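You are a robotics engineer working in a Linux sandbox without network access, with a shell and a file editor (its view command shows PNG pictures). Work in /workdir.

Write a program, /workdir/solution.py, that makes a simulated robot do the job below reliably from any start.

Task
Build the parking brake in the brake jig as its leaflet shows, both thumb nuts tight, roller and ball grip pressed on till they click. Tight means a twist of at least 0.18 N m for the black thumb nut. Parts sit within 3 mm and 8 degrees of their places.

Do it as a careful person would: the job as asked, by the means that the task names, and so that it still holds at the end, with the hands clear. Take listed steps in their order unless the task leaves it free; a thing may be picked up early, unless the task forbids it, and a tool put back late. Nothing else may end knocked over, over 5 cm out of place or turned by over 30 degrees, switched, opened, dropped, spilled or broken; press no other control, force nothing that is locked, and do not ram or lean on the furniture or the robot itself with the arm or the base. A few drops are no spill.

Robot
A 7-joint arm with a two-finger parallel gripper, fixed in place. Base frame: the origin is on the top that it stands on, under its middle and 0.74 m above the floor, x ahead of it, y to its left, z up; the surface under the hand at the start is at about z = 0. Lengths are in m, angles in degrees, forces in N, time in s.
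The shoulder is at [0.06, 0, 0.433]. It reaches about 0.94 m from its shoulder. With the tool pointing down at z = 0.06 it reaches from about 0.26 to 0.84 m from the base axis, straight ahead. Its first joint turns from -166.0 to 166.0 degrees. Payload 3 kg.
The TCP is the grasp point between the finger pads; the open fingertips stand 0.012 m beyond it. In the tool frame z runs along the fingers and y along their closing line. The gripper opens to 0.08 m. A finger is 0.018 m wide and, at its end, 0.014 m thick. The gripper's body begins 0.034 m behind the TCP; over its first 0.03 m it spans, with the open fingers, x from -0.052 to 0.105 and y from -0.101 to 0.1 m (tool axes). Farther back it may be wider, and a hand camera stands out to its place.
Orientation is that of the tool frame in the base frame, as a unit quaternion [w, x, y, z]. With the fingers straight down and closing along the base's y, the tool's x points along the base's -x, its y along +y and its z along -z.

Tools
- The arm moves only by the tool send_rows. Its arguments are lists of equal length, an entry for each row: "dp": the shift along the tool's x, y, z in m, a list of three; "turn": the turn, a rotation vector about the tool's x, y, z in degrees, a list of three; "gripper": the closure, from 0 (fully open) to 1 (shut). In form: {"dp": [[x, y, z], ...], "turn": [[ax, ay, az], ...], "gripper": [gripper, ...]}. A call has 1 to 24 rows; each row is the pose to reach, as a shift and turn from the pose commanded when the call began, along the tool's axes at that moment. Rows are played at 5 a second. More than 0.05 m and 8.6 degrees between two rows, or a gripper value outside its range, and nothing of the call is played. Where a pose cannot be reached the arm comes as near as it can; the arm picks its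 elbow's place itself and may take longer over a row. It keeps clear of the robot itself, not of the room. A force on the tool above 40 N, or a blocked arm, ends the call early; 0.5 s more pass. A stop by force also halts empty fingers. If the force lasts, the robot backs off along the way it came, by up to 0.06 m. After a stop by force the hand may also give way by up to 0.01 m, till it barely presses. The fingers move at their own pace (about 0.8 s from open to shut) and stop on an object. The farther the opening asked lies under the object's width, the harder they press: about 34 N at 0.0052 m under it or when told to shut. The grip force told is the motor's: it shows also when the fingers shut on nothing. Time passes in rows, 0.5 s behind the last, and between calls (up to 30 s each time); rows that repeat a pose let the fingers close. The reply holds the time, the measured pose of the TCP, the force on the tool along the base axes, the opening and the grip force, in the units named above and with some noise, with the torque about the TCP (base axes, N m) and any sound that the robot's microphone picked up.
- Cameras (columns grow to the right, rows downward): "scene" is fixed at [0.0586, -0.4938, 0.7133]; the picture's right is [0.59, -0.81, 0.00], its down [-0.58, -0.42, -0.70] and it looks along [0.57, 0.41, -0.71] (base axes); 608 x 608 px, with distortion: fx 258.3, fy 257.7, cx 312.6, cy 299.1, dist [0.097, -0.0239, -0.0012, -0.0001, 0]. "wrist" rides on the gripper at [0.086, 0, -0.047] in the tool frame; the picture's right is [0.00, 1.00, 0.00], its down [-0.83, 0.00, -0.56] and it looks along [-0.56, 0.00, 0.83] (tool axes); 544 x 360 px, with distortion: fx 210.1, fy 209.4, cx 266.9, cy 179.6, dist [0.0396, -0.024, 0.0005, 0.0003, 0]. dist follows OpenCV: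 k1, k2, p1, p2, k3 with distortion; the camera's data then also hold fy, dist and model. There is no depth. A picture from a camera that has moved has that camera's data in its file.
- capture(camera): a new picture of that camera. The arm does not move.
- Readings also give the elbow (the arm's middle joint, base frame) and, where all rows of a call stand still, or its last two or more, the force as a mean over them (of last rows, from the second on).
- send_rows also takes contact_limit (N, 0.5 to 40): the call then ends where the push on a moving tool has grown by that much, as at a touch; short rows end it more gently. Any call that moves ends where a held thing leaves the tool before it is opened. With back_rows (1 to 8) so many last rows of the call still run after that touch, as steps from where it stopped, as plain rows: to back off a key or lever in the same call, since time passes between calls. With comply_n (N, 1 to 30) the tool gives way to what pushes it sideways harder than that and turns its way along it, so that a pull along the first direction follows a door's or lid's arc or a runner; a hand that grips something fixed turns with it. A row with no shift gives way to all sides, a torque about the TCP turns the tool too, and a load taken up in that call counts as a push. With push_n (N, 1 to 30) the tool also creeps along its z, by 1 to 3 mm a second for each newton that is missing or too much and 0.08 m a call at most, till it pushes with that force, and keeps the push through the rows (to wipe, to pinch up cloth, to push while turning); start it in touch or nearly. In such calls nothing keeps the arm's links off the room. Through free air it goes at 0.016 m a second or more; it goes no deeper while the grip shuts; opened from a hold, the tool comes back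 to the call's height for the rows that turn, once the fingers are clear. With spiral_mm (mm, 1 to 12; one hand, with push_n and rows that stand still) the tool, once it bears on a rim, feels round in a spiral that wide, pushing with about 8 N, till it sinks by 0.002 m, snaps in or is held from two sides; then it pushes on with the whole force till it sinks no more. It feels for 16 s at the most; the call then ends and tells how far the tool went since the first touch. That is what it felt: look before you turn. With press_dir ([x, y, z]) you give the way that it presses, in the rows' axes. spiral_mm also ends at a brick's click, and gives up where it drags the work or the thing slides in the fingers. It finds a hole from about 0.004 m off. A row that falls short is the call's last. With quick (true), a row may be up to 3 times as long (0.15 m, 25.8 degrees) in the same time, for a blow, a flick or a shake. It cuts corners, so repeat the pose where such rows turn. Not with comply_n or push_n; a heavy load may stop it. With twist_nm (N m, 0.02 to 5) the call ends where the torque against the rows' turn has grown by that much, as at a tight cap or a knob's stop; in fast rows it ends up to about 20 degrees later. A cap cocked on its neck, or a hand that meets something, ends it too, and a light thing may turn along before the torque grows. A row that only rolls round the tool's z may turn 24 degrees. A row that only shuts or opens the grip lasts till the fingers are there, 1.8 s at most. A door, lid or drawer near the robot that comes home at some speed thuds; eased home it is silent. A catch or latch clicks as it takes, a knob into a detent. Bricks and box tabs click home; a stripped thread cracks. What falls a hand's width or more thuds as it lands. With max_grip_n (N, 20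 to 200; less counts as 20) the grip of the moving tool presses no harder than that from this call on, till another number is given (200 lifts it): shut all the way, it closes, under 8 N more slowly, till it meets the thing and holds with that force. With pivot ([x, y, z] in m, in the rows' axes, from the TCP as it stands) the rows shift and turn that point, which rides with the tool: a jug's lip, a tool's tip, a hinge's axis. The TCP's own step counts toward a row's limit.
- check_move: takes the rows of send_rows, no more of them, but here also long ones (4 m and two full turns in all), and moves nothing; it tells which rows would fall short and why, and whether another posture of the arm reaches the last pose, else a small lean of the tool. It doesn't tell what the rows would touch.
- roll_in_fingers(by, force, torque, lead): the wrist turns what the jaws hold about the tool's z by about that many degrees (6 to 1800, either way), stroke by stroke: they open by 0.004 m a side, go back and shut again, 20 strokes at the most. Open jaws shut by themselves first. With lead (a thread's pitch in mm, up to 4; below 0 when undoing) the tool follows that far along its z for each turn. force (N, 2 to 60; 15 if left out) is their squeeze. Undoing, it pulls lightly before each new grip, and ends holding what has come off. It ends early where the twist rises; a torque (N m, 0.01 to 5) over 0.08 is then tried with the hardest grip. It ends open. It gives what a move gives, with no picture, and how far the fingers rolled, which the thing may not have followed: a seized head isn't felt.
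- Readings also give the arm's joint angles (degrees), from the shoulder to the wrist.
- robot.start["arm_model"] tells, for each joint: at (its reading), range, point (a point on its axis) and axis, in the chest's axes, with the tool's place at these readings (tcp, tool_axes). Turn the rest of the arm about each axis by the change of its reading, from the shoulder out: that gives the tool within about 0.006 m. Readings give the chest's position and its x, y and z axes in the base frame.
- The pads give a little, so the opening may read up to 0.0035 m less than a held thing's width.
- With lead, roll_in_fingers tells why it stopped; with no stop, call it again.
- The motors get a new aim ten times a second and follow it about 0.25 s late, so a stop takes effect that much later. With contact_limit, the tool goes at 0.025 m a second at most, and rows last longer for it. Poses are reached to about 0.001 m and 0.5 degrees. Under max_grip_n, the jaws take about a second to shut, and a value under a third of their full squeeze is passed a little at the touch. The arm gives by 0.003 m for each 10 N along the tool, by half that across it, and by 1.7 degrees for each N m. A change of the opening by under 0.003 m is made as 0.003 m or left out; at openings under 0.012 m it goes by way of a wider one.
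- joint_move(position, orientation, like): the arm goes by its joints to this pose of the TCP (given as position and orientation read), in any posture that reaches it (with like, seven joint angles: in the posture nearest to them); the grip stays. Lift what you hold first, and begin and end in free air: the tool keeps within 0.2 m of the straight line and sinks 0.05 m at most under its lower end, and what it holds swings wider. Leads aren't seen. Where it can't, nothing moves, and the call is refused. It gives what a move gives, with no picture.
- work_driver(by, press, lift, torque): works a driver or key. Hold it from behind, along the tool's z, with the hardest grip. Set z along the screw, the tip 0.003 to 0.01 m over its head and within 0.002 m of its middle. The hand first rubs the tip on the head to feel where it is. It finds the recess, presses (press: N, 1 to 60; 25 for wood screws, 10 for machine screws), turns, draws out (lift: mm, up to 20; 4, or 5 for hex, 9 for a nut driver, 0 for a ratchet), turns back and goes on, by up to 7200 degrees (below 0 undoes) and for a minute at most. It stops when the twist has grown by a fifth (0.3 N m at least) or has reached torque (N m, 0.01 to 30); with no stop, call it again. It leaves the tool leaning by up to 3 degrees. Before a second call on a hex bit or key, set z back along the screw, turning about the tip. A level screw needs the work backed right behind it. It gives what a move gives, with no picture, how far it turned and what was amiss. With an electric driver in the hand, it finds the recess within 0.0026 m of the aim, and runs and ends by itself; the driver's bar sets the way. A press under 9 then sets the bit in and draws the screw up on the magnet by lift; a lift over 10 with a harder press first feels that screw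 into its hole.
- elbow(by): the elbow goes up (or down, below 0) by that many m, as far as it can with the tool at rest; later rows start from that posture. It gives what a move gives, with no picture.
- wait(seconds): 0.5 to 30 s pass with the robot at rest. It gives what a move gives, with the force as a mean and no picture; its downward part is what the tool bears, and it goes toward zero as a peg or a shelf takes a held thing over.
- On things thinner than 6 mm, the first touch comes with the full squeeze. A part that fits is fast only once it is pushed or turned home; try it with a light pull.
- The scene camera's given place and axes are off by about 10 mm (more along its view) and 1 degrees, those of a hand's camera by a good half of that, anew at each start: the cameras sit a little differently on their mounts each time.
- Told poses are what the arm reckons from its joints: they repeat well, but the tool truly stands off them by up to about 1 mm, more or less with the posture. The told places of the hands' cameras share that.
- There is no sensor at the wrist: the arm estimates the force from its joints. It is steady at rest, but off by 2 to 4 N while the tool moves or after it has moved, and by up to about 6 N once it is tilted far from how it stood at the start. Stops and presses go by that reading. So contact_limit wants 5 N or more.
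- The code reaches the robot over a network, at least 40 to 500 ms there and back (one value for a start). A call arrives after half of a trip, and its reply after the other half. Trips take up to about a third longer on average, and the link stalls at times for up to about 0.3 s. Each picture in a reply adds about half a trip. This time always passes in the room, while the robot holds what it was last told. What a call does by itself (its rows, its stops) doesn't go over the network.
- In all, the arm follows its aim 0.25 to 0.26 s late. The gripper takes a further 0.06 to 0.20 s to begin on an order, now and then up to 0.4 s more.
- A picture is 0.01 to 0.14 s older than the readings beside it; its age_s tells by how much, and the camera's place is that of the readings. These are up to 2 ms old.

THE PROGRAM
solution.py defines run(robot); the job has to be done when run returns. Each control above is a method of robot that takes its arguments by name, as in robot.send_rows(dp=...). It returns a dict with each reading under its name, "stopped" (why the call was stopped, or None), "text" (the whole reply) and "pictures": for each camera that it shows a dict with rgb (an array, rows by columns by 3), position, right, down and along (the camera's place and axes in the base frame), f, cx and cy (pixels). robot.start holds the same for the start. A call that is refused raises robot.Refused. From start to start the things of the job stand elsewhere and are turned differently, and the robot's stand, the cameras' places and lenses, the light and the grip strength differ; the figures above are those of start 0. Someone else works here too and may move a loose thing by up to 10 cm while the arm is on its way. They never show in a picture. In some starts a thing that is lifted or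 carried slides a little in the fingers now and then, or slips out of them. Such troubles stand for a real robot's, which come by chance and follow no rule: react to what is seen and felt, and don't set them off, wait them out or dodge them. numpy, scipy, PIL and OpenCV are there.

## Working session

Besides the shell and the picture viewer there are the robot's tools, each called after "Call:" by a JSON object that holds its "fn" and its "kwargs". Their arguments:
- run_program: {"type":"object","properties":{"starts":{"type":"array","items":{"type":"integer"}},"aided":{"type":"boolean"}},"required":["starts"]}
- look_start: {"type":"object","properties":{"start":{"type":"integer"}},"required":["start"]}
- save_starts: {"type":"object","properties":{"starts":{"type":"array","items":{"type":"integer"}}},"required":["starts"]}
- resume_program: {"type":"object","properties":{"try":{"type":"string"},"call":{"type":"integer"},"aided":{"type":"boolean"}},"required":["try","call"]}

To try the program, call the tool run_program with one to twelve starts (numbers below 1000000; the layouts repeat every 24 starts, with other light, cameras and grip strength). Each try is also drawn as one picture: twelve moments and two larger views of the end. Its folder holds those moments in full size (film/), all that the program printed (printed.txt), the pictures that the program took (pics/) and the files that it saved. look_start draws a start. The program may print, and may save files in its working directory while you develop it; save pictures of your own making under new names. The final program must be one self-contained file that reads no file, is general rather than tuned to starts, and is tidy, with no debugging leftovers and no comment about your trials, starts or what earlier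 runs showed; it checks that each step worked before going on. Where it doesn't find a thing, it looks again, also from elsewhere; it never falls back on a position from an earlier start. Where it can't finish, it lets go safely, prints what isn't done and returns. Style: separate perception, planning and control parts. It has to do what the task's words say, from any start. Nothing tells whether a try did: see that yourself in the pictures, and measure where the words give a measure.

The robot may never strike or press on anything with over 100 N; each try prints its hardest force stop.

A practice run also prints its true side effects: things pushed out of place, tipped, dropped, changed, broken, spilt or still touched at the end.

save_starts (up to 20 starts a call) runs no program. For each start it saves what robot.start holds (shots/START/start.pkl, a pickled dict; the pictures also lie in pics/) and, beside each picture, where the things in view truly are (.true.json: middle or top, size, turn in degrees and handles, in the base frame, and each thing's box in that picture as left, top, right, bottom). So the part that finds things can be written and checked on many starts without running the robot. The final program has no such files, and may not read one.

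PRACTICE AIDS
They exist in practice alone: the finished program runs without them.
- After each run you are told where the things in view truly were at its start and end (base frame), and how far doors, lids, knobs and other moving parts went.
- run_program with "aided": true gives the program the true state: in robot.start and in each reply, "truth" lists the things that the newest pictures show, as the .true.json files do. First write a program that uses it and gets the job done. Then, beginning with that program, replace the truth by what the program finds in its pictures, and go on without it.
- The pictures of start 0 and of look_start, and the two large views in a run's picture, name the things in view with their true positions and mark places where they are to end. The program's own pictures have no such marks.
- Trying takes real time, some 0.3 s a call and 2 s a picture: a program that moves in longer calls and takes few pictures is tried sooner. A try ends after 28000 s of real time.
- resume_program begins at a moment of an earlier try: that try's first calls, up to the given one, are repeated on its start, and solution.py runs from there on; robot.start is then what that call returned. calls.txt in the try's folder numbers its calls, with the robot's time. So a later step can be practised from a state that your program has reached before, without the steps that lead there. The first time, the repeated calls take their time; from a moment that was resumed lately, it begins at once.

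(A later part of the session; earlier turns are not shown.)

```bash
cd /workdir && cat src/e1_arm.py src/f1_eyes.py src/c3_world.py
```

```text
# ======================================================================================================================
# Control: the arm
# ======================================================================================================================

class Arm:
    """The robot's calls in terms of poses. aim is the pose that the robot was last told to hold, and clicks counts the
    clicks and snaps that it has heard."""
    FULL_GAP = 0.08

    def __init__(self, robot):
        self.robot, self.reading, self.clicks = robot, robot.start, 0
        self.aim, self.closure = self.tool, 1 - self.gap / self.FULL_GAP

    @property
    def tool(self):
        w, x, y, z = self.reading['orientation']
        return pose(self.reading['position'], Rotation.from_quat([x, y, z, w]).as_matrix())

    @property
    def joints(self):
        return np.array(self.reading['joint angles'])

    @property
    def gap(self):
        return self.reading['finger_gap']

    @property
    def force(self):
        return np.array(self.reading['force'])

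    def call(self, name, **arguments):
        """Makes a call; tells why it was stopped, or None."""
        try:
            self.reading = getattr(self.robot, name)(**arguments)
        except self.robot.Refused as refusal:
            raise Refusal(f'the robot refused a move ({refusal})') from refusal
        self.clicks += any(sound in str(self.reading.get('heard')) for sound in ('click', 'snap'))
        if 'left the tool' in (self.reading['stopped'] or ''):
            self.aim = self.tool
            raise Trouble('a part slipped out of the fingers')
        return self.reading['stopped']

    def picture(self):
        return self.robot.capture(camera='wrist')['pictures']['wrist']

    def rest(self, seconds=0.5):
        self.call('wait', seconds=seconds)

    def rows(self, tools, **options):
        """Plays up to 24 poses of the tool that lie on a line; tells whether the call was stopped."""
        start, steps = self.aim, inverse(self.aim) @ np.asarray(tools)
        stopped = self.call('send_rows', dp=steps[:, :3, 3].tolist(), turn=turn_vector(steps[:, :3, :3]).tolist(),
                            gripper=[self.closure] * len(steps), **options)
        way, gone = (np.r_[step[:3, 3], turn_vector(step[:3, :3]) * MM] for step in (steps[-1], inverse(start) @ self.tool))
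        self.aim = blend(start, tools[-1], np.clip(gone @ way / max(way @ way, 1e-9), 0, 1)) if stopped else tools[-1]
        if 'the measured one' in self.reading['text']:
            self.aim = self.tool
        return bool(stopped)

    def line(self, target, step=0.015, swing=5, **options):
        """Moves the tool along a straight line, step by step; tells whether it was stopped on the way."""
        distance, angle = apart(self.aim, target)
        count = int(np.ceil(max(distance / step, angle / swing, 1)))
        tools = [blend(self.aim, target, k / count) for k in range(1, count + 1)]
        return any(self.rows(tools[k:k + 24], **options) for k in range(0, count, 24))

    def set_gap(self, gap):
        self.closure = float(np.clip(1 - gap / self.FULL_GAP, 0, 1))
        self.rows([self.aim])

    def swing(self, tool, joints):
        x, y, z, w = Rotation.from_matrix(tool[:3, :3]).as_quat().tolist()
        stopped = self.call('joint_move', position=tool[:3, 3].tolist(), orientation=[w, x, y, z], like=joints.tolist())
        self.aim = self.tool if stopped else tool
        if stopped:
            raise Trouble('the arm was stopped on its way')

    def roll(self, **options):
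        """Turns what the fingers hold about the tool's z. Tells why it stopped, or None."""
        stopped = self.call('roll_in_fingers', **options)
        self.aim, self.closure = self.tool, float(np.clip(1 - self.gap / self.FULL_GAP, 0, 1))
        return stopped

    def ease(self):
        """Gives way until the tool hardly presses any more."""
        strain = self.tool[:3, 3] - self.aim[:3, 3]
        if np.linalg.norm(strain) > 1 * MM:
            self.rows([shifted(self.aim, strain)])


# ======================================================================================================================
# Control: moving about and looking
# ======================================================================================================================

class Station:
    """The robot at its bench: it moves about safely and keeps the world up to date from its pictures."""
    BENCH = (-0.52, 0.47), (-0.4, 0.32)
    CLOSE = (0.18, 0.21, 0.25), (30, 40, 20, 5, 52)
    SURE, DOUBTFUL = 0.38, 0.17

    def __init__(self, robot):
        self.arm, self.pilot, self.world = Arm(robot), Pilot(robot.start), World()
        self.bench, self.camera, self.mounting, self.pictures, self.spots = None, CAMERA, np.eye(4), 0, None
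        self.held, self.held_at = None, None

    def room(self, *without, floor=0.0):
        return Room(self.world.shapes(without + (self.held,)), floor)

    def go(self, joints, room=None):
        """Takes the arm to a posture; tells whether there was a free way."""
        arm, room, load = self.arm, room or self.room(), self.held and (self.held.body, self.held_at)
        for longest in (0.9, 0.3):
            way = self.pilot.route(room, arm.joints, joints, arm.gap, load)
            try:
                for goal in way or ():
                    count = int(np.ceil(max(self.pilot.travel(arm.joints, goal) / longest, 1)))
                    for posture in np.linspace(arm.joints, goal, count + 1)[1:]:
                        arm.swing(self.pilot.kinematics.tool(posture), posture)
                return way is not None
            except Refusal:
                self.back_off()
        return False

    def back_off(self):
        """Takes the hand up a little, and towards the middle of the arm's reach."""
        outward = self.arm.aim[:3, 3] * (1, 1, 0)
        for step in (0.03 * EZ, np.clip(0.5 - np.linalg.norm(outward), -0.04, 0.04) * unit(outward)):
            self.arm.line(shifted(self.arm.aim, step), 4 * MM, contact_limit=12)

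    def view(self):
        self.arm.rest()
        picture = self.arm.picture()
        if self.bench is None:
            self.bench = bench_colour(picture['rgb'])
        self.pictures += 1
        self.camera = blend(self.camera, inverse(self.arm.tool) @ told_pose(picture), 1 / self.pictures)
        view = View(picture, self.bench, self.mounting, self.camera)
        view.hand = fingers(view.tool, self.arm.gap)
        return view

    def look(self, target, distances, leans, count=1, earlier=(), subject=None, side=None):
        """Up to count views of the target, from directions well apart or else from the side given. Where there is
        a subject, it has to show."""
        room, views = self.room(floor=0.06), []
        joints, eyes, costs = self.pilot.viewpoints(room, target, distances, leans, self.arm.gap)
        if len(joints) < 3 * count:
            joints, eyes, costs = self.pilot.viewpoints(room, target, distances + (distances[-1] + 0.04,),
                                                        leans + (46, 60), self.arm.gap)
        room = self.room(floor=np.clip(self.arm.aim[2, 3] - 0.03, 0, 0.06))
        if side is not None:
            costs += 40 * (1 - unit(eyes - target) @ side)
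        points = target[None] if subject is None else apply(subject.pose, subject.kind.inside[:20])
        for body, frame in self.world.shapes([subject] + (self.world.parts if subject is None else [])):
            for k, eye in enumerate(eyes):
                local = apply(inverse(frame), points), apply(inverse(frame), eye)
                if (subject or body in (STAND, FIXTURES, LEAFLET)) and body.may_block(*local):
                    costs[k] += 5 * body.blocks(*local).mean()
        for _ in range(count + 5):
            if len(views) == count or not np.any(costs < np.inf):
                break
            alike = sum(np.maximum(0, 1 - np.linalg.norm(unit(eyes - target) - unit(view.eye - target), axis=1) / 0.9)
                        for view in [*earlier, *views])
            best = np.argmin(costs + 0.5 * self.pilot.travel(joints, self.arm.joints) + 10 * alike)
            costs[best] = np.inf
            if self.go(joints[best], room):
                views.append(self.view())
        return views

    def find_jig(self):
        """Finds the jig from high above, then measures it and the hand camera's seat from closer by."""
        world = self.world
        for bearing in (13, -25, 50, -60, 90):
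            views = self.look(turn(EZ, bearing) @ (0.43, 0, 0), (0.52,), (0, 8, -8))
            score, frame = find_flat(world.jig.kind, views, (), flat_pose(0, 0, 0, bearing), (0.15, 0.75), (-0.5, 0.5),
                                     (-180, 180), 25000) if views else (0, None)
            if score > 0.45:
                break
        else:
            raise Trouble('the jig was not found')
        world.jig.pose = frame
        world.leaflet.pose = frame @ flat_pose(-0.04, 0.17, 0)
        views += self.look(frame[:3, 3], (0.24, 0.3), (30, 40, 20), 4)
        views += self.look(frame[:3, 3], (0.22, 0.28), (10, 0), 2, views)
        seen_at = [find_flat(world.jig.kind, [view], (), frame, (-0.025, 0.025), (-0.025, 0.025), (-3, 3), 300)[1]
                   for view in views]
        world.jig.pose, self.mounting = calibrate(views, frame, self.mounting, (6, 6, 4, 4, 3, 3, 2, 2, 1.5, 1, 1, 1), seen_at)
        return views

    def survey(self):
        """Views that cover the whole bench round the jig."""
        stops = [(x, y) for y, xs in ((0.13, (-0.36, -0.18, 0, 0.18, 0.36)), (-0.03, (0.36, 0.18, -0.18, -0.36)),
                                      (-0.19, (-0.3, -0.1, 0.1, 0.3))) for x in xs]
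        return [view for x, y in stops
                for view in self.look(apply(self.world.jig.pose, (x, y, 0.01)), (0.28, 0.33), (10, 25, 0, 35))]

    def take_stock(self):
        """Finds the jig, the leaflet, the boards and the parts."""
        world = self.world
        views = self.find_jig()[1:] + self.survey()
        near = [view for view in views if np.linalg.norm(view.eye - world.jig.centre) < 0.45]
        world.jig.pose, self.mounting = calibrate(near, world.jig.pose, self.mounting, (2, 1.5, 1, 1, 1))
        for view in views:
            view.pose = view.told @ self.mounting
        self.find_flat(world.leaflet, views, world.jig.pose, (-0.2, 0.12), (0.15, 0.36), (-15, 15))
        for board, xs in zip(world.boards, ((-0.38, -0.15), (0.15, 0.34))):
            self.find_flat(board, views, world.jig.pose, xs, (-0.2, 0.15), (-45, 45))
        self.spots = bare_bench(views, world.jig.pose)
        for part in world.parts:
            self.find(part, views, world.jig.pose, *self.BENCH)
        return True

    def find_flat(self, thing, views, frame, xs, ys, yaws):
        known = self.world.shapes([thing])
        score, found = find_flat(thing.kind, views, known, frame, xs, ys, yaws, 1200)
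        if score > 0.35:
            thing.pose = Fit([(thing.body, found)], views, known, FLAT_SLACK).pose

    def close_ups(self, point, views):
        """So many more views of the point that three show it from close by."""
        around = point + 0.02 * np.array([EX, -EX, EY, -EY])
        close = [view for view in views if np.linalg.norm(view.eye - point) < 0.215 and view.sees(around).all()]
        return self.look(point, *self.CLOSE, max(1, 3 - len(close)), close)

    def find(self, part, views, frame, xs, ys):
        """Seeks a part in a region of the frame's plane, adding close views of the likely places to those given."""
        part.pose, known = None, self.world.shapes([part])
        seeds = [seed for _, seed in find_seeds(part.kind, views, known, frame, xs, ys, 3)]
        if part.name == 'collar' and self.world.boards[1].pose is not None:
            seeds += [point_on(self.world.boards[1], -67.5, y, 23) for y in (-33, -89)]
        guesses, best = [PoseSearch(part.kind, views, known, seed).best() for seed in seeds], None
        for guess in sorted(filter(None, guesses), key=lambda sighting: -sighting.score)[:3]:
            if guess.score > (0.5 * best.score if best else 0.03) and not (best and best.score > self.SURE):
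                centre = apply(guess.pose, part.body.centre)
                views += self.close_ups(centre, views)
                sighting = PoseSearch(part.kind, views, known, centre).best(guess.pose)
                best = max(filter(None, (best, sighting)), key=lambda sighting: sighting.score, default=None)
        return self.accept(part, best)

    def accept(self, part, sighting):
        if sighting is None or sighting.score < self.DOUBTFUL:
            return False
        part.pose = max(sighting.pose @ np.array(part.kind.flips), key=lambda frame: frame[2, 2])
        return True

    def find_again(self, part, near=None):
        """Seeks a part that is not where it was: round that place first, then all over the bench."""
        part.pose = None
        if near is not None:
            views = self.look(near * (1, 1, 0), (0.27, 0.32), (20, 30, 10), 4)
            for board in self.world.boards:
                if board.pose is not None and np.linalg.norm(board.centre - near) < 0.2:
                    self.find_flat(board, views, board.pose, (-0.12, 0.12), (-0.12, 0.12), (-35, 35))
            if self.find(part, views, flat_pose(*near[:2], 0), (-0.17, 0.17), (-0.17, 0.17)):
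                return
        self.find(part, self.survey() + self.look(self.world.jig.centre, (0.26,), (25, 10), 3), self.world.jig.pose, *self.BENCH)

    def inspect(self, part):
        """Looks closely at a loose part and what lies round it, and seeks what has gone."""
        for _ in range(3):
            if part.pose is None:
                break
            views, centre = self.look(part.centre, *self.CLOSE, 3, subject=part), part.centre
            gone = [other for other in self.world.loose() if other is not part
                    and np.linalg.norm(other.centre - centre) < 0.18 and has_gone(other, views, self.world.shapes([other]))]
            there = self.accept(part, PoseSearch(part.kind, views, self.world.shapes([part] + gone), centre).confirm(part.pose))
            if there and part.name == 'roller':
                self.tell_ends(part, views)
            for other in gone + ([] if there else [part]):
                self.find_again(other, other.centre)
            if there:
                return
        raise Trouble(f'the {part.name} was not found')

    def tell_ends(self, roller, views):
        """Turns the roller's pose round if its bore opens at what was taken for its top."""
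        known = self.world.shapes([roller])
        for end, side in enumerate((-roller.pose[:3, 2], roller.pose[:3, 2])):
            if side[2] > -0.3 and bore_signs(roller.pose, views, known)[end] is None:
                views += self.look(roller.centre, (0.19, 0.22), (55, 45, 20), subject=roller, side=side)
        foot, top = (0.12 if sign is None else sign for sign in bore_signs(roller.pose, views, known))
        if top > foot:
            roller.pose = roller.pose @ nudged(np.eye(4), np.r_[0, 0, 0, np.pi * EX], ROLLER.centre)

    def follow(self, views, others, disturbed=False):
        """Notes from views of the jig where the built parts sit; gives the last view's motion (see register)."""
        motions = [register(view, self.world.assembly(), others) for view in views]
        follow_assembly(self.world, views, others, disturbed)
        return motions[-1]


class Thing:
    """One thing in the scene, as last seen. Its pose is None while it is lost."""

    def __init__(self, name):
        self.name, self.kind, self.pose = name, KINDS[name], None

    @property
    def body(self):
        return self.kind.body

    @property
    def centre(self):
        return apply(self.pose, self.body.centre)


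class World:
    """What is known of the scene."""
    PART_NAMES = ('link', 'cover', 'collar', 'collar', 'lever', 'ball grip', 'bush', 'bush', 'mount', 'roller',
                  'thumb nut', 'thumb nut', 'shoe arm')

    def __init__(self):
        self.jig, self.leaflet = Thing('jig'), Thing('leaflet')
        self.boards = [Thing('first board'), Thing('second board')]
        self.parts, self.seats = [Thing(name) for name in self.PART_NAMES], leaflet_steps(self.jig)

    def shapes(self, without=()):
        """All known things as (body, pose)."""
        things = [self.jig, self.leaflet] + self.boards + self.parts
        shapes = [(thing.body, thing.pose) for thing in things if thing.pose is not None and thing not in without]
        return shapes + [(STAND, np.eye(4))] + ([] if self.jig.pose is None else [(FIXTURES, self.jig.pose)])

    def assembly(self):
        return [self.jig] + [seat.part for seat in self.seats if seat.part]

    def loose(self):
        return [part for part in self.parts if part not in self.assembly() and part.pose is not None]

    def lying_on(self, part):
        """The loose parts that reach over this one."""
        def covers(other):
            points = apply(other.pose, other.body.surface)
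            points = points[np.linalg.norm((points - part.centre)[:, :2], axis=1) < part.body.radius]
            return any(np.any(part.body.distance(apply(inverse(part.pose), points - drop * EZ)) < -1 * MM)
                       for drop in np.arange(5, 30, 4) * MM)
        return [other for other in self.loose() if other is not part and covers(other)]

    def lies_on_another(self, part):
        return any(part in self.lying_on(other) for other in self.loose())

    def on_jig(self):
        """The loose parts that reach over the jig's plate."""
        return [part for part in self.loose()
                if JIG_PLATE.distance(apply(inverse(self.jig.pose) @ part.pose, part.body.surface) * (1, 1, 0)
                                      + 7 * MM * EZ).min() < 0]
```

```bash
cd /workdir && cat src/d3_grips.py src/c4_checks.py src/b2_seats.py; cat dev/trace.py
```

```text
# ======================================================================================================================
# Planning: grips, and where to take and put a part
# ======================================================================================================================

# Where a part can be held: the place (mm), the closing line, the width there (mm) and what speaks against it.
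SITES = {
    'mount': [((40, 32, 22), EY, 35.7, 0), ((46, 42, 25), EX, 31.8, 1.5), ((46, 40, 16.75), EZ, 33.5, 2),
              ((16, 0, 3.8), EY, 28, 2)],
    'bush': [((0, 0, 9), EY, 11.8, 0), ((0, 0, 12.5), EY, 11.8, 0.3), ((0, 0, 1.5), EY, 20, 2)],
    'lever': [((x, 0, 4.9), EY, 18, cost) for x, cost in ((-21, 0), (-32, 0.3), (-45, 0.8), (-60, 1.5), (20, 1))]
    + [((-35, 0, 4.9), EZ, 9.8, 1), ((-95, 0, 18), EX, 7.1, 3)],
    'shoe arm': [((x, 0, 4.9), EY, 18, cost) for x, cost in ((21, 0), (31, 0.3), (43, 0.8), (55, 1.5))]
    + [((24, 0, 4.9), EZ, 9.8, 1)] + [((72, 0, 33), turn(EZ, yaw) @ EX, 9.8, 2) for yaw in range(0, 180, 30)],
    'link': [((x, 0, 3.4), EY, 16, cost) for x, cost in ((23.3, 0), (15, 0.1), (8, 0.3), (2, 1))]
    + [((23.3, 0, 3.4), EX, 62.6, 2), ((23.3, 0, 3.4), EZ, 6.8, 1)],
    'collar': [((0, 0, 5.35), EY, 17.8, 0)],
    'cover': [((x, -8, 2.85), EY, 42, cost) for x, cost in ((28, 0), (25, 0.1), (22.5, 0.3))]
    + [((28, -4, 2.85), EZ, 5.7, 1)],
    'thumb nut': [((0, 0, 13.5), EY, 25.6, 0)],
    'roller': [((0, 0, z), EY, 22, cost) for z, cost in ((23, 0.2), (31, 0), (38, 0.1))] + [((0, 0, 22.75), EZ, 45.5, 1)],
    'ball grip': [((0, 0, 21.1), turn(EX, slant) @ EY, 31.4, abs(slant) / 20) for slant in (0, -17, 17, -34, 34)]
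    + [((0, 0, 18.4), EZ, 36.8, 2)]}


def lean_of(tools):
    """How far tools lean from pointing straight down."""
    return np.degrees(np.arccos(np.clip(-tools[..., 2, 2], -1, 1)))


def likeness_of(tools, tool):
    """From 0 to 1: how nearly the tool poses are that one."""
    return ramp(np.linalg.norm((tools - tool) * (1, 1, 1, 40), axis=(1, 2)), 1, 0)


class Grips:
    """The proper ways to hold a sort of part: tool poses in the part's frame, the widths held and costs."""
    DEPTHS = np.array([0, 3, 5, 7, 8, 9, 10, 11, 12]) * MM

    def __init__(self, kind):
        rows = [row for site in SITES[kind.name] for row in self._at_site(kind, *site)]
        self.frames, self.widths, self.costs = map(np.array, zip(*rows))

    def _at_site(self, kind, place, closing, width, cost):
        place, width = np.array(place) * MM, width * MM
        x, z = np.meshgrid(*[np.arange(-25, 25.1, 0.7) * MM] * 2)
        plane, rows = np.c_[x.ravel(), 0 * x.ravel(), z.ravel()], []
        upright = align(EY, closing) @ DOWN

        def within(y):
            return plane[kind.body.distance(place + (plane + y * EY) @ upright.T) < 0]

        faces = [within(side * (width / 2 - 0.4 * MM)) for side in (1, -1)]
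        bulges = np.vstack([within(side * (width / 2 + 0.7 * MM)) for side in (1, -1)])
        for tilt, depth in itertools.product(range(0, 360, 10), self.DEPTHS):
            def on_pad(points, margin, back):
                local = points @ turn(EY, tilt) + depth * EZ
                return np.sum((np.abs(local[:, 0]) < 8.5 * MM + margin) & (local[:, 2] < 11.5 * MM + margin)
                              & (local[:, 2] > -back))

            if not on_pad(bulges, 1.3 * MM, 1):
                rows.append((upright @ turn(EY, tilt), depth, min(on_pad(face, 0, 5.5 * MM) for face in faces)))
        most = max(area for *_, area in rows)
        for (axes, depth, area), half_turn in itertools.product(rows, [0] if kind.round else [0, 180]):
            if area > 0.3 * most:
                yield (pose(place - depth * axes[:, 2], axes @ turn(EZ, half_turn)), width,
                       cost + 2.5 * (1 - area / most) ** 2 + 20 * abs(depth - 3 * MM))


def pinched(part, tools):
    """How the pads would meet a part from any tool poses: those poses centred on it, the widths held, and costs that
    are infinite unless both pads bear on faces that nearly oppose each other."""
    points, normals = apply(part.pose, part.kind.faces[0]), part.kind.faces[1] @ part.pose[:3, :3].T
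    x, y, z = np.moveaxis((points - tools[:, None, :3, 3]).astype(np.float32) @ tools[:, :3, :3].astype(np.float32), 2, 0)
    facing, inset, sides = tools[:, :3, 1] @ normals.T, np.minimum(9 * MM - np.abs(x), 12 * MM - z), []
    for side in (1, -1):
        first = np.where(inset > -1 * MM, side * y, -0.1).max(1)
        bearing = (inset > 1.5 * MM) & (z > -6 * MM) & (side * facing > 0.88) & (side * y > first[:, None] - 2 * MM)
        count = np.maximum(bearing.sum(1), 1e-3)
        sides.append([first, count] + [np.sum(bearing * value, 1) / count for value in (x + 1j * z, side * facing)])
    firsts, counts, places, squareness = map(np.array, zip(*sides))
    widths, slant = firsts.sum(0), np.abs(places[0] - places[1]) / (firsts.sum(0) + 8 * MM)
    lever = np.linalg.norm(np.cross(part.centre - tools[:, :3, 3], tools[:, :3, 1]), axis=1)
    costs = 4 / np.sqrt(counts.min(0)) + 12 * (2 - squareness.sum(0)) + 30 * slant ** 2 + 70 * lever
    return (shifted(tools, (firsts[0] - firsts[1])[:, None] / 2 * tools[:, :3, 1]), widths,
            np.where((counts.min(0) > 1) & (slant < 0.33) & (widths < 0.074), costs, np.inf))


class Reach:
    """A tool pose at a part or a place, the opening of the fingers there, the poses on the way from there into the
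    open, and the arm's posture in the open."""

    def __init__(self, tool, gap, way, joints):
        self.tool, self.gap, self.way, self.joints = tool, gap, way, joints


class Taking:
    """A plan to take a part: the reach with open fingers, the way out with the part, the width held, and whether the
    grip is a mere pinch that serves to put the part down somewhere better."""

    def __init__(self, reach, way_out, width, pinch):
        self.reach, self.way_out, self.width, self.pinch = reach, way_out, width, pinch


class Planner:
    """Chooses how to take a part and how to put it on its seat or aside."""
    RISE, LET_GO, SNUG, OPEN, CAMERA_FROM_BASE = 0.055, 5 * MM, 0.7 * MM, 9 * MM, 0.121
    LEAN_LIMITS = ((62, 42, 16), (50, 35, 12), (40, 28, 8), (25, 20, 4), (0, 0, 0))

    def __init__(self, pilot):
        self.pilot, self.grips = pilot, {name: Grips(KINDS[name]) for name in SITES}
        self.failures, self.random = [], np.random.default_rng(1)

    def rate(self, room, tools, gaps):
        """Costs and postures for the open hand to be at the tool poses; the cost is infinite where it can't."""
        gaps, costs, joints = np.broadcast_to(gaps, len(tools)), np.full(len(tools), np.inf), np.zeros((len(tools), 7))
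        free = np.flatnonzero(room.for_hand(tools, gaps) > self.SNUG)
        above = room.for_hand(shifted(tools[free], 4 * MM * EZ), gaps[free])
        joints[free], costs[free] = self.pilot.postures(room, tools[free], self.RISE)
        costs[free] = 0.7 * costs[free] + 3 * ramp(above, 4.5 * MM, 0) ** 2 + (lean_of(tools[free]) / 45) ** 2
        from_base = np.linalg.norm((tools @ CAMERA)[:, :2, 3] - self.pilot.kinematics.shoulder[:2], axis=1)
        costs += 8 * ~self.pilot.kinematics.is_easy(joints, 180) + np.maximum(self.CAMERA_FROM_BASE - from_base, 0) / MM
        for failure in self.failures:
            costs += 2 * likeness_of(tools, failure)
        return costs, joints

    def ways_out(self, tool):
        low, high = shifted(tool, 0.012 * EZ), shifted(tool, self.RISE * EZ)
        steps = [0.04 * turn(EZ, angle) @ unit(tool[:3, 3] * (1, 1, 0)) for angle in (0, 45, -45, 90, -90, 135, -135, 180)]
        return ([[high], [low, shifted(low, -self.RISE * tool[:3, 2])]] + [[high, shifted(high, step)] for step in steps]
                + [[low, shifted(low, step), shifted(high, step)] for step in steps]
                + [[low, shifted(high, 1.8 * step + 0.03 * EZ)] for step in steps]
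                + [[shifted(tool, share * step + 1 * MM * EZ), shifted(high, share * step)]
                   for share in (0.25, 0.7) for step in steps])

    def reach(self, room, tool, gap, joints, ways, load=None, berth=OPEN):
        """The first of the ways that ends with this berth and is free for the hand, the arm and a load (its kind
        and its pose in the tool)."""
        for way, roomy in zip(ways, room.for_hand(np.array([way[-1] for way in ways]), gap) > berth):
            if not roomy:
                continue
            tools = np.array([tool] + [shifted(a, share * (b - a)[:3, 3]) for a, b in zip([tool] + way, way)
                                       for share in np.linspace(0, 1, 2 + int(apart(a, b)[0] / 0.005))[1:]])
            if room.for_hand(tools[1:], gap).min() < self.SNUG:
                continue
            free = room.for_load(load[0], tools @ load[1]) if load else np.ones(1)
            if free.min() < min(free[0], 0) - 1.2 * MM or free[-1] < 2 * MM:
                continue
            top = self.pilot.follow(room, joints, list(tools[4::4]) + way[-1:])
            if top is not None and room.for_arm(self.pilot.kinematics, top) > berth:
                return Reach(tool, gap, way, top)
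        return None

    def overlook(self, room, reach):
        """Lets the way in begin where the camera looks nearly straight down on the grip, if there is room."""
        top = reach.way[-1]
        aside = (reach.tool[:3, 3] - apply(top, CAMERA[:3, 3])) * (1, 1, 0)
        aside *= np.clip(1 - 0.03 / np.linalg.norm(aside), 0, 0.7)
        tools = np.array([shifted(top, share * (aside + 0.01 * EZ)) for share in np.linspace(0.2, 1, 5)])
        joints = self.pilot.follow(room, reach.joints, tools) if room.for_hand(tools, reach.gap).min() > 0.015 else None
        if joints is not None and self.pilot.kinematics.is_easy(joints) and room.for_arm(self.pilot.kinematics, joints) > 0.015:
            reach.joints = joints
        return reach

    def seatings(self, room, kind, seat, grips, widths):
        """For each grip: the cost of the best way to set the part on its seat, with the tool's pose, the posture and
        the height above the seat at which the hand has to let go."""
        tools = kind.likenesses(seat.pose, 30 if len(grips) > 1 else 5)[:, None] @ grips
        best = [(np.inf, None, None, 0)] * len(grips)
        for short in (0,) if seat.fixing else (0, 2 * MM, 4 * MM):
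            wanted = (lean_of(tools) <= seat.lean) & [cost > 600 * short + 0.5 for cost, *_ in best]
            index, chosen = np.nonzero(wanted)[1], shifted(tools[wanted], short * EZ)
            costs, joints = self.rate(room, chosen, widths[index] + self.LET_GO)
            costs += 600 * short + (lean_of(chosen) / 15) ** 2 + (seat.fixing == 'screw') * ((joints[:, 6] + 45) / 90) ** 2
            for k, *option in zip(index, costs, chosen, joints):
                best[k] = min(best[k], (*option, short), key=lambda entry: entry[0])
        return best

    def set_downs(self, body, grips, width):
        """Tool poses over the origin that set the part down as nearly upright as the hand allows, with their costs.
        Where the hand reaches lower than the part, that has to drop the rest of the way."""
        ups, costs, best = grips[:, 2, :3], np.full(len(grips), np.inf), np.tile(np.eye(4), (len(grips), 1, 1))
        pitch, roll = np.degrees(np.arctan2(ups[:, 0], -ups[:, 2])), np.degrees(np.arcsin(np.clip(ups[:, 1], -1, 1)))
        tips = FINGER.corners + (width + self.LET_GO) / 2 * EY
        tips, corners = np.vstack([tips, tips * (1, -1, 1)]), body.corners[::3]
        for ahead, back, side in self.LEAN_LIMITS:
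            p, r = np.radians(np.clip(pitch, -back, ahead)), np.radians(np.clip(roll, -side, side))
            up = np.c_[np.sin(p) * np.cos(r), np.sin(r), -np.cos(p) * np.cos(r)]
            own_up = np.einsum('nij,nj->ni', grips[:, :3, :3], up)
            bottom = (own_up @ corners.T).min(1)
            lowest = np.minimum((up @ tips.T).min(1), (up @ PALM.corners.T).min(1) - Room.PALM_MARGIN)
            tilt, lean = (np.degrees(np.arccos(np.clip(value, -1, 1))) for value in (np.sum(up * ups, 1), -up[:, 2]))
            height = np.sum(own_up * grips[:, :3, 3], 1) - bottom
            drop = np.maximum(1.3 * MM - lowest - height, 0)
            cost = (ramp(tilt, 2, 16) * (7 + 150 * (own_up @ body.centre - bottom)) + 7 * ramp(tilt, 100, 125)
                    + tilt / 40 + (lean / 40) ** 2 + 2 * drop / MM)
            better, across = cost < costs, unit(np.cross(up, EX))
            best[better, :3, :3] = np.stack([np.cross(across, up), across, up], 1)[better]
            costs[better], best[better, 2, 3] = cost[better], (height + drop)[better]
        return costs, best

    def proper_grips(self, world, room, part, seat, spare):
        """Tool poses that hold a part properly, the widths held, the postures, and the costs till it is on its seat."""
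        grips = self.grips[part.name]
        tools = part.kind.likenesses(part.pose)[:, None] @ grips.frames
        wanted = (lean_of(tools) < 62) & (np.abs(tools[..., 2, 1]) < 0.45) & (tools[..., 2, 3] > 0.008)
        index, tools = np.nonzero(wanted)[1], tools[wanted]
        costs, postures = self.rate(room, tools, np.minimum(grips.widths[index] + spare, 0.08))
        index, tools, postures, costs = (array[costs < np.inf] for array in (index, tools, postures, costs))
        if len(index):
            used, same = np.unique(index, return_inverse=True)
            onward = 6 + self.set_downs(part.body, grips.frames[used], grips.widths[used].max())[0]
            if seat:
                direct = self.seatings(Room(world.shapes([part])), part.kind, seat, grips.frames[used], grips.widths[used])
                onward = np.minimum(onward, [cost for cost, *_ in direct])
            costs += grips.costs[index] + onward[same]
        return tools, grips.widths[index], postures, costs

    def pinches(self, room, part, spare):
        """The same for mere pinches, which are bred from random ones."""
        def rate(centres, rotations):
            tools, widths, costs = pinched(part, poses(centres, rotations))
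            sound = (costs < np.inf) & (lean_of(tools) < 65)
            tools, gaps, rates = tools[sound], widths[sound] + spare, np.full(len(centres), -np.inf)
            lack = np.maximum(self.SNUG - room.for_hand(tools, gaps), 0)
            here = 25 + 2 * lack / MM
            here[lack == 0] = np.minimum(self.rate(room, tools[lack == 0], gaps[lack == 0])[0], 25)
            rates[sound] = -costs[sound] - here
            return rates

        random, tries = self.random, 15000
        leans, spins = random.normal(size=(tries, 3)) * (0.45, 0.45, 0), np.outer(random.uniform(0, 2 * np.pi, tries), EZ)
        rotations = (Rotation.from_rotvec(leans) * Rotation.from_rotvec(spins)).as_matrix() @ DOWN
        on_pad = random.uniform((-7, 0, 3), (7, 0, 10.5), (tries, 3)) * MM
        centres = apply(part.pose, random.choice(part.kind.faces[0], tries)) - np.einsum('nij,nj->ni', rotations, on_pad)
< truncated lines 237-306 >
...in views:
        shown = view.sees(points, known)
        if shown.mean() > 0.6 and np.linalg.norm(view.eye - part.centre) < 0.36:
            shares.append(view.likeness(part.kind.material, view.project(points[shown])[0][None]).mean())
    return bool(shares) and max(shares) < 0.2


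def bore_signs(frame, views, known):
    """For the roller's foot and its top: how much darker the end's middle is than its rim, or None if it isn't seen."""
    circle, signs = np.array([turn(EZ, angle) @ EX for angle in range(0, 360, 15)]), []
    for height, outward in ((0, -frame[:3, 2]), (ROLLER.corners[:, 2].max(), frame[:3, 2])):
        middle, rim = (apply(frame, np.vstack([circle * r * MM + height * EZ for r in radii])) for radii in ((1, 2.5), (7.2, 8.6)))
        seen = [view for view in views if angle_between(view.eye - middle[0], outward) < 56
                and np.linalg.norm(view.eye - middle[0]) < 0.26 and view.sees(middle, known).all()]
        greys = [[np.median(sample(view.image.mean(2), view.project(points)[0][None])) + 2 for points in (rim, middle)]
                 for view in seen]
        signs.append(max(np.log(light / dark) for light, dark in greys) if greys else None)
    return signs


def bare_bench(views, jig):
    """Points in front of the jig round which the views show nothing but the bench."""
    cell = 0.01
    grid = np.stack(np.meshgrid(np.arange(-0.55, 0.5, cell), np.arange(-0.42, -0.07, cell)), -1)
    points = apply(jig, np.dstack([grid, np.zeros(grid.shape[:2])])) * (1, 1, 0)
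    bare = np.pad(Evidence(views, 'bench')(points) > 0.5, 1).astype(np.uint8)
    room = cv2.distanceTransform(bare, cv2.DIST_L2, 3)[1:-1, 1:-1] * cell
    return points[(room > 0.035) & (grid[..., 1] > -0.33)]


def register(view, things, others):
    """Corrects a view's pose by things that stand fast, the arm's reckoning being a little off. Gives the motion from
    where things are to where the arm reckons them."""
    motion = Fit([(thing.body, thing.pose) for thing in things], [view], others,
                 (1.5 * MM, 1.5 * MM, 0.8 * MM, 0.005, 0.005, 0.015), play=0.01 * MM).motion
    view.pose = inverse(motion) @ view.pose
    return motion


def seen_in_place(body, frame, views, others, play, yaws=(0,)):
    """The pose of a part that lies level and may have shifted by about play, or turned by one of the yaws."""
    fits = [Fit([(body, frame @ flat_pose(0, 0, 0, yaw))], views, others,
                (play, play, 1e-6, 1e-6, 1e-6, play / 0.04), play=0.2 * MM) for yaw in yaws]
    return max(fits, key=lambda fit: fit.share * (1.08 if fit is fits[0] else 1)).pose


def sits_at(kind, goal, views, others):
    """Whether the views show a part at its goal. A round one is on its pin or not at all: only its height is open."""
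    slack = (0.05 * MM, 0.05 * MM, 3 * MM, 1e-4, 1e-4, 1e-4) if kind.round else (5 * MM,) * 3 + (0.2,) * 3
    fit = Fit([(kind.body, goal)], views, others, slack, play=0.2 * MM)
    distance, angle = apart(fit.pose, goal)
    return fit.share * min(1, 2 * fit.shown) > 0.21 and distance < 2.8 * MM and angle < 6


def follow_assembly(world, views, others, disturbed):
    """Notes where the built parts sit now. The mount and its two arms have some play; the others ride on them."""
    seats = [seat for seat in world.seats if seat.part]
    for seat, offset in [(seat, inverse(seat.pose) @ seat.part.pose) for seat in seats]:
        part = seat.part
        part.pose = seat.pose @ offset
        if part.name in ('mount', 'lever', 'shoe arm'):
            rest = [(thing.body, thing.pose) for thing in world.assembly() if thing is not part] + others
            yaws = (0, -3, 3, 6, 9) if disturbed and part.name == 'mount' and len(seats) < 6 else (0,)
            part.pose = seen_in_place(part.body, part.pose, views, rest, (1 if disturbed else 0.4) * MM, yaws)


def seen_in_hand(kind, view, held_at):
    """The fit of a part between the fingers, and whether it has swung far. One view can't tell a slide along the
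    fingers from one across them; it is taken for the first, as the part's weight pulls that way."""
    def best(slides, swings, slack, axes):
        starts = [view.tool @ nudged(held_at, np.r_[0, 0, slide * MM, 0, swing, 0], 0.003 * EZ)
                  for slide in slides for swing in swings]
        return max((Fit([(kind.body, start)], [view], (), slack, axes=view.tool[:3, :3] @ axes,
                        centre=apply(view.tool, 0.003 * EZ), play=0.01 * MM) for start in starts), key=lambda fit: fit.share)

    def outdoes(fit, other):
        ways = np.array([turn(EZ, angle)[:2, 0] for angle in range(0, 360, 15)]).T
        extents = [(view.project(apply(frame, kind.body.corners))[0] @ ways).max(0) for frame in (fit.pose, other.pose)]
        return fit.share > 1.15 * other.share + 0.02 and np.abs(extents[0] - extents[1]).max() > 3

    tight = (0.1 * MM, 0.5 * MM, 1.5 * MM) + (0.1 * kind.body.radius,) * 3
    stayed, slid = (best(slides, [0], tight, np.eye(3)) for slides in ([0], (-3, -1.5, 1.5, 3, 6, 9)))
    swung = best((-2, 0, 2, 5), (-0.25, -0.08, 0.08, 0.25), (0.3 * MM, 1 * MM, 3 * MM, 0.02, 0.08, 0.02), turn(EY, 34))
    straight = slid if outdoes(slid, stayed) else stayed
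    far = apart(swung.pose, straight.pose)[1] > 8
    return (swung, far) if outdoes(swung, straight) and (far or not kind.round) else (straight, False)


# ======================================================================================================================
# The leaflet
# ======================================================================================================================

class Seat:
    """One step of the leaflet. place() tells where its part goes, from where the parts before it really sit. The part
    meets its pins at entry above that, and the tool may lean by so much as it puts the part there. A part that is
    screwed or pressed on slides freely only till it stands off by so much."""
    FIXINGS = {None: (25, 2), 'screw': (6, 9.2), 'press': (12, 4)}

    def __init__(self, name, place, entry, fixing=None):
        self.name, self.place, self.entry, self.fixing, self.part = name, place, entry * MM, fixing, None
        self.lean, self.stand_off = np.multiply(self.FIXINGS[fixing], (1, MM))

    @property
    def pose(self):
        return self.place()


def point_on(thing, x, y, z):
    return apply(thing.pose, np.array([x, y, z]) * MM)


def level_pose(origin, towards):
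    return flat_pose(*origin, np.degrees(np.arctan2(*(towards - origin)[1::-1])))


def leaflet_steps(jig):
    """The seats in the leaflet's order."""
    def on(bearer, x, height):
        return lambda: bearer.part.pose @ flat_pose(x * MM, 0, height * MM)

    def between_guides(stud, guides, yaw):
        return lambda: level_pose(point_on(mount.part, stud, 0, 11), point_on(jig, *guides, 0)) @ flat_pose(0, 0, 0, yaw)

    def across_pins():
        first, second = point_on(lever.part, 28, 0, 10), point_on(shoe_arm.part, 40, 0, 10)
        return level_pose((first + second) / 2, second) @ flat_pose(-LINK_PITCH / 2 * MM, 0, 0)

    def on_both_studs(name, height, fixing=None):
        return [Seat(name, on(mount, stud, height), 50 - height, fixing) for stud in (0, STUD_PITCH)]

    mount = Seat('mount', lambda: jig.pose @ flat_pose(-8 * MM, 5 * MM, 14 * MM), 9.2)
    lever = Seat('lever', between_guides(0, (-63.2, 51.3), 180), 39)
    shoe_arm = Seat('shoe arm', between_guides(STUD_PITCH, (58.05, -52.1), 0), 39)
    return [mount, *on_both_studs('bush', 8), lever, shoe_arm, Seat('link', across_pins, 10.5),
            *on_both_studs('collar', 22), Seat('cover', on(mount, 0, 33), 17),
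            *on_both_studs('thumb nut', 39, 'screw'), Seat('roller', on(shoe_arm, 72, 10), 36, 'press'),
            Seat('ball grip', on(lever, -95, 10), 14, 'press')]


# ---------------------------------------------------------------- dev tracing
import pickle, time, base64, zlib
np.set_printoptions(suppress=True, linewidth=200, precision=2)
TN={'mount':'studded brake mount','bush':'flanged bronze bush','lever':'long blue brake lever','shoe arm':'silver shoe arm','link':'orange toggle link','collar':'white nylon collar','cover':'grey brake cover','thumb nut':'black thumb nut','roller':'fluted shoe roller','ball grip':'red ball grip','first board':'first brake kitting board','second board':'second brake kitting board','leaflet':'brake leaflet'}
import builtins
_TF=open('trace.txt','w'); BRIEF=[]
def print(*a):
    builtins.print(*a,file=_TF,flush=True); t=' '.join(map(str,a))
    if any(k in t for k in ('Traceback','END','Done','Not sure','Gave up','could not')): builtins.print(t[:1500])
class Spy:
    def __init__(s, robot, n=0):
        s.r, s.n, s.start, s.Refused, s.truth, s.loud = robot, n, robot.start, robot.Refused, {}, False
    def __getattr__(s, name):
        def call(**a):
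            s.n += 1
            try: r = getattr(s.r, name)(**a)
            except s.Refused as e:
                print(f"!! #{s.n} refused {name} {e} from {LOG['calls'][-1]['r'].get('joint angles')} to {np.round(a.get('like',0))}"); raise
            LOG['calls'].append(dict(n=s.n,name=name,a=a,r={k:v for k,v in r.items() if k not in ('pictures','truth')}))
            if name == 'capture': s.truth = r.get('truth') or []
            elif r.get('stopped') or s.loud or name == 'roll_in_fingers' or 'spiral_mm' in a or 'heard' in r['text']:
                extra = ' / '.join(l for l in r['text'].split('\n') if l.split(':')[0] not in ('time','position','orientation','force','moment','finger_gap','gripper_force','joint angles','elbow','chest position','chest axes','truth'))
                print(f"    #{s.n} {name} {({k:v for k,v in a.items() if k not in ('dp','turn','gripper','position','orientation','like','press_dir')})} p{np.array(r['position'])*1000} F{np.array(r['force'])} M{np.array(r['moment'])} gap{r['finger_gap']*1000:.1f} {extra.replace('the force on the tool changed by as much as was asked; the commanded pose now lies on the row','touch').replace("joints allow a turn about the tool's z of",'turn')[:400]}")
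            return r
        return call
def fmt(T): return f"{T[:3,3]*1000} rv{turn_vector(T[:3,:3]).round(1)}"
def state_of(job):
    S=job.station; w=job.world; things=[w.jig,w.leaflet]+w.boards+w.parts
    return dict(poses=[t.pose for t in things],seats=[w.parts.index(s.part) if s.part else None for s in w.seats],aim=job.arm.aim,askew=job.handler.askew,bench=S.bench,mounting=S.mounting,camera=S.camera,spots=S.spots,held=w.parts.index(S.held) if S.held else None,held_at=S.held_at,width=job.handler.width,closure=job.arm.closure)
def restore(job,d):
    S=job.station; w=job.world
    for t,p in zip([w.jig,w.leaflet]+w.boards+w.parts,d['poses']): t.pose=p
    for s,k in zip(w.seats,d['seats']): s.part=None if k is None else w.parts[k]
    job.arm.aim,job.handler.askew=d['aim'],d['askew']
    S.bench,S.mounting,S.spots,S.held_at,job.handler.width,job.arm.closure=d['bench'],d['mounting'],d['spots'],d['held_at'],d['width'],d['closure']
    S.held=None if d['held'] is None else w.parts[d['held']]
    S.camera,S.pictures=d.get("camera",CAMERA),100
LOG=dict(views=[],states={},calls=[])
def traced(robot, n=0):
    spy=Spy(robot,n); job=Job(spy); S=job.station; tags=[]; g=globals()
    def wrap(obj,name,note=None,after=None,save=False):
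        f=getattr(obj,name)
        def w(*a,**k):
            label=f"{name} {' '.join(getattr(x,'name','') for x in a if hasattr(x,'name'))}"
            if save: LOG['states'][spy.n]=state_of(job)
            if note: print(f"{'  '*min(len(tags),1)}#{spy.n} t{S.arm.reading['time']:.0f} cpu{time.process_time():.0f} {label}")
            tags.append(label)
            try: r=f(*a,**k)
            finally: tags.pop()
            if after: after(r,*a)
            return r
        setattr(obj,name,w)
    def terr(part):
        ts=[t for t in spy.truth if t['name']==TN[part.name]]
        if not ts or part.pose is None: return ''
        t=min(ts,key=lambda t:np.linalg.norm(part.centre-t['centre'])); return f"err{(part.centre-t['centre'])*1000} tilt {angle_between(part.pose[:3,2],EZ):.0f}/{t['tilt']}"
    def on_view(v): LOG['views'].append(dict(n=spy.n,tags=list(tags),gap=S.arm.gap,tool=S.arm.tool,truth=spy.truth,state={k:x for k,x in state_of(job).items() if k!='spots'}))
    wrap(S,'view',after=on_view)
    wrap(S,'accept',after=lambda r,p,s: print(f"    {'saw' if r else 'MISSED'} {p.name} score {s.score if s else 0:.2f}/{s.merit if s else 0:.2f} {'' if not r else (apply(inverse(job.world.jig.pose),p.centre)*1000).round()} {terr(p)}"))
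    for n_ in ('take_stock','find_again'): wrap(S,n_,True)
    wrap(S,'inspect'); wrap(S,'tell_ends')
    wrap(job,'build_in',True,save=True); wrap(job,'recover',True)
    wrap(job,'check',after=lambda r,p,s: print(f"    built {p.name} {fmt(inverse(p.kind.likeness_near(s.pose,p.pose))@p.pose)} {terr(p)}"))
    H=job.handler
    wrap(H,'take',True,save=True); wrap(H,'put_aside',True,save=True); wrap(H,'put_on',True,save=True)
    wrap(H,'line_up'); wrap(H,'slide_on',after=lambda r,T,*a: print(f"    slide_on {r} off {(S.arm.tool[:3,3]-T[:3,3])*1000} F{S.arm.force}"))
    wrap(H.planner,'taking',after=lambda r,*a: print(f"    grip {'PINCH '*r.pinch}lean {lean_of(r.reach.tool):.0f} ways {len(r.reach.way)} {len(r.way_out)} w {r.width*1000:.1f} cost {r.reach.cost:.1f} q{r.reach.joints.round()}" if r else '    NO GRIP'))
    f0=g['seen_in_hand']
    def sih(kind,view,held_at):
        r,sw=f0(kind,view,held_at); d=inverse(view.tool)@r.pose; c=kind.body.centre
        print(f"    #{spy.n} in hand share {r.share:.2f} {'SWUNG ' if sw else ''}moved {(apply(d,c)-apply(held_at,c))*1000} rv{turn_vector(d[:3,:3]@held_at[:3,:3].T).round(1)} gap {S.arm.gap*1000:.1f}"); return r,sw
    g['seen_in_hand']=sih
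    def on_follow(r,*a):
        J=job.world.jig.pose; offs=' '.join(f"{s.name[:5]}{(inverse(s.pose)@s.part.pose)[:2,3]*1000}{yaw_of(inverse(s.pose)@s.part.pose):.1f}" for s in job.world.seats if s.part and s.name in ('mount','lever','shoe arm'))
        print(f"      view off {(apply(r,J[:3,3])-J[:3,3])*1000} rv{turn_vector(r[:3,:3])} {offs}")
    wrap(S,'follow',after=on_follow)
    wrap(H,'sight',after=lambda r,p: print(f"    sight {(apply(r[0],p.centre)-p.centre)*1000} {terr(p)}"))
    fs=g['sits_at']
    def sa(kind,goal,views,others):
        r=fs(kind,goal,views,others); fit=Fit([(kind.body,goal)],views,others,(0.05*MM,0.05*MM,3*MM,1e-4,1e-4,1e-4) if kind.round else (5*MM,)*3+(0.2,)*3,play=.2*MM)
        print(f"      sits {kind.name} {r} share {fit.share:.2f} shown {fit.shown:.1f} {fmt(inverse(goal)@fit.pose)}"); return r
    g['sits_at']=sa
    wrap(job,'look_over',True,save=True); wrap(H,'screw_on',True,save=True); wrap(H,'press_on',True,save=True)
    return job,spy
def finish():
    pickle.dump(LOG,open('log.pkl','wb')); import resource; print('END cpu',round(time.process_time()),'MB',resource.getrusage(0).ru_maxrss//1024)
```

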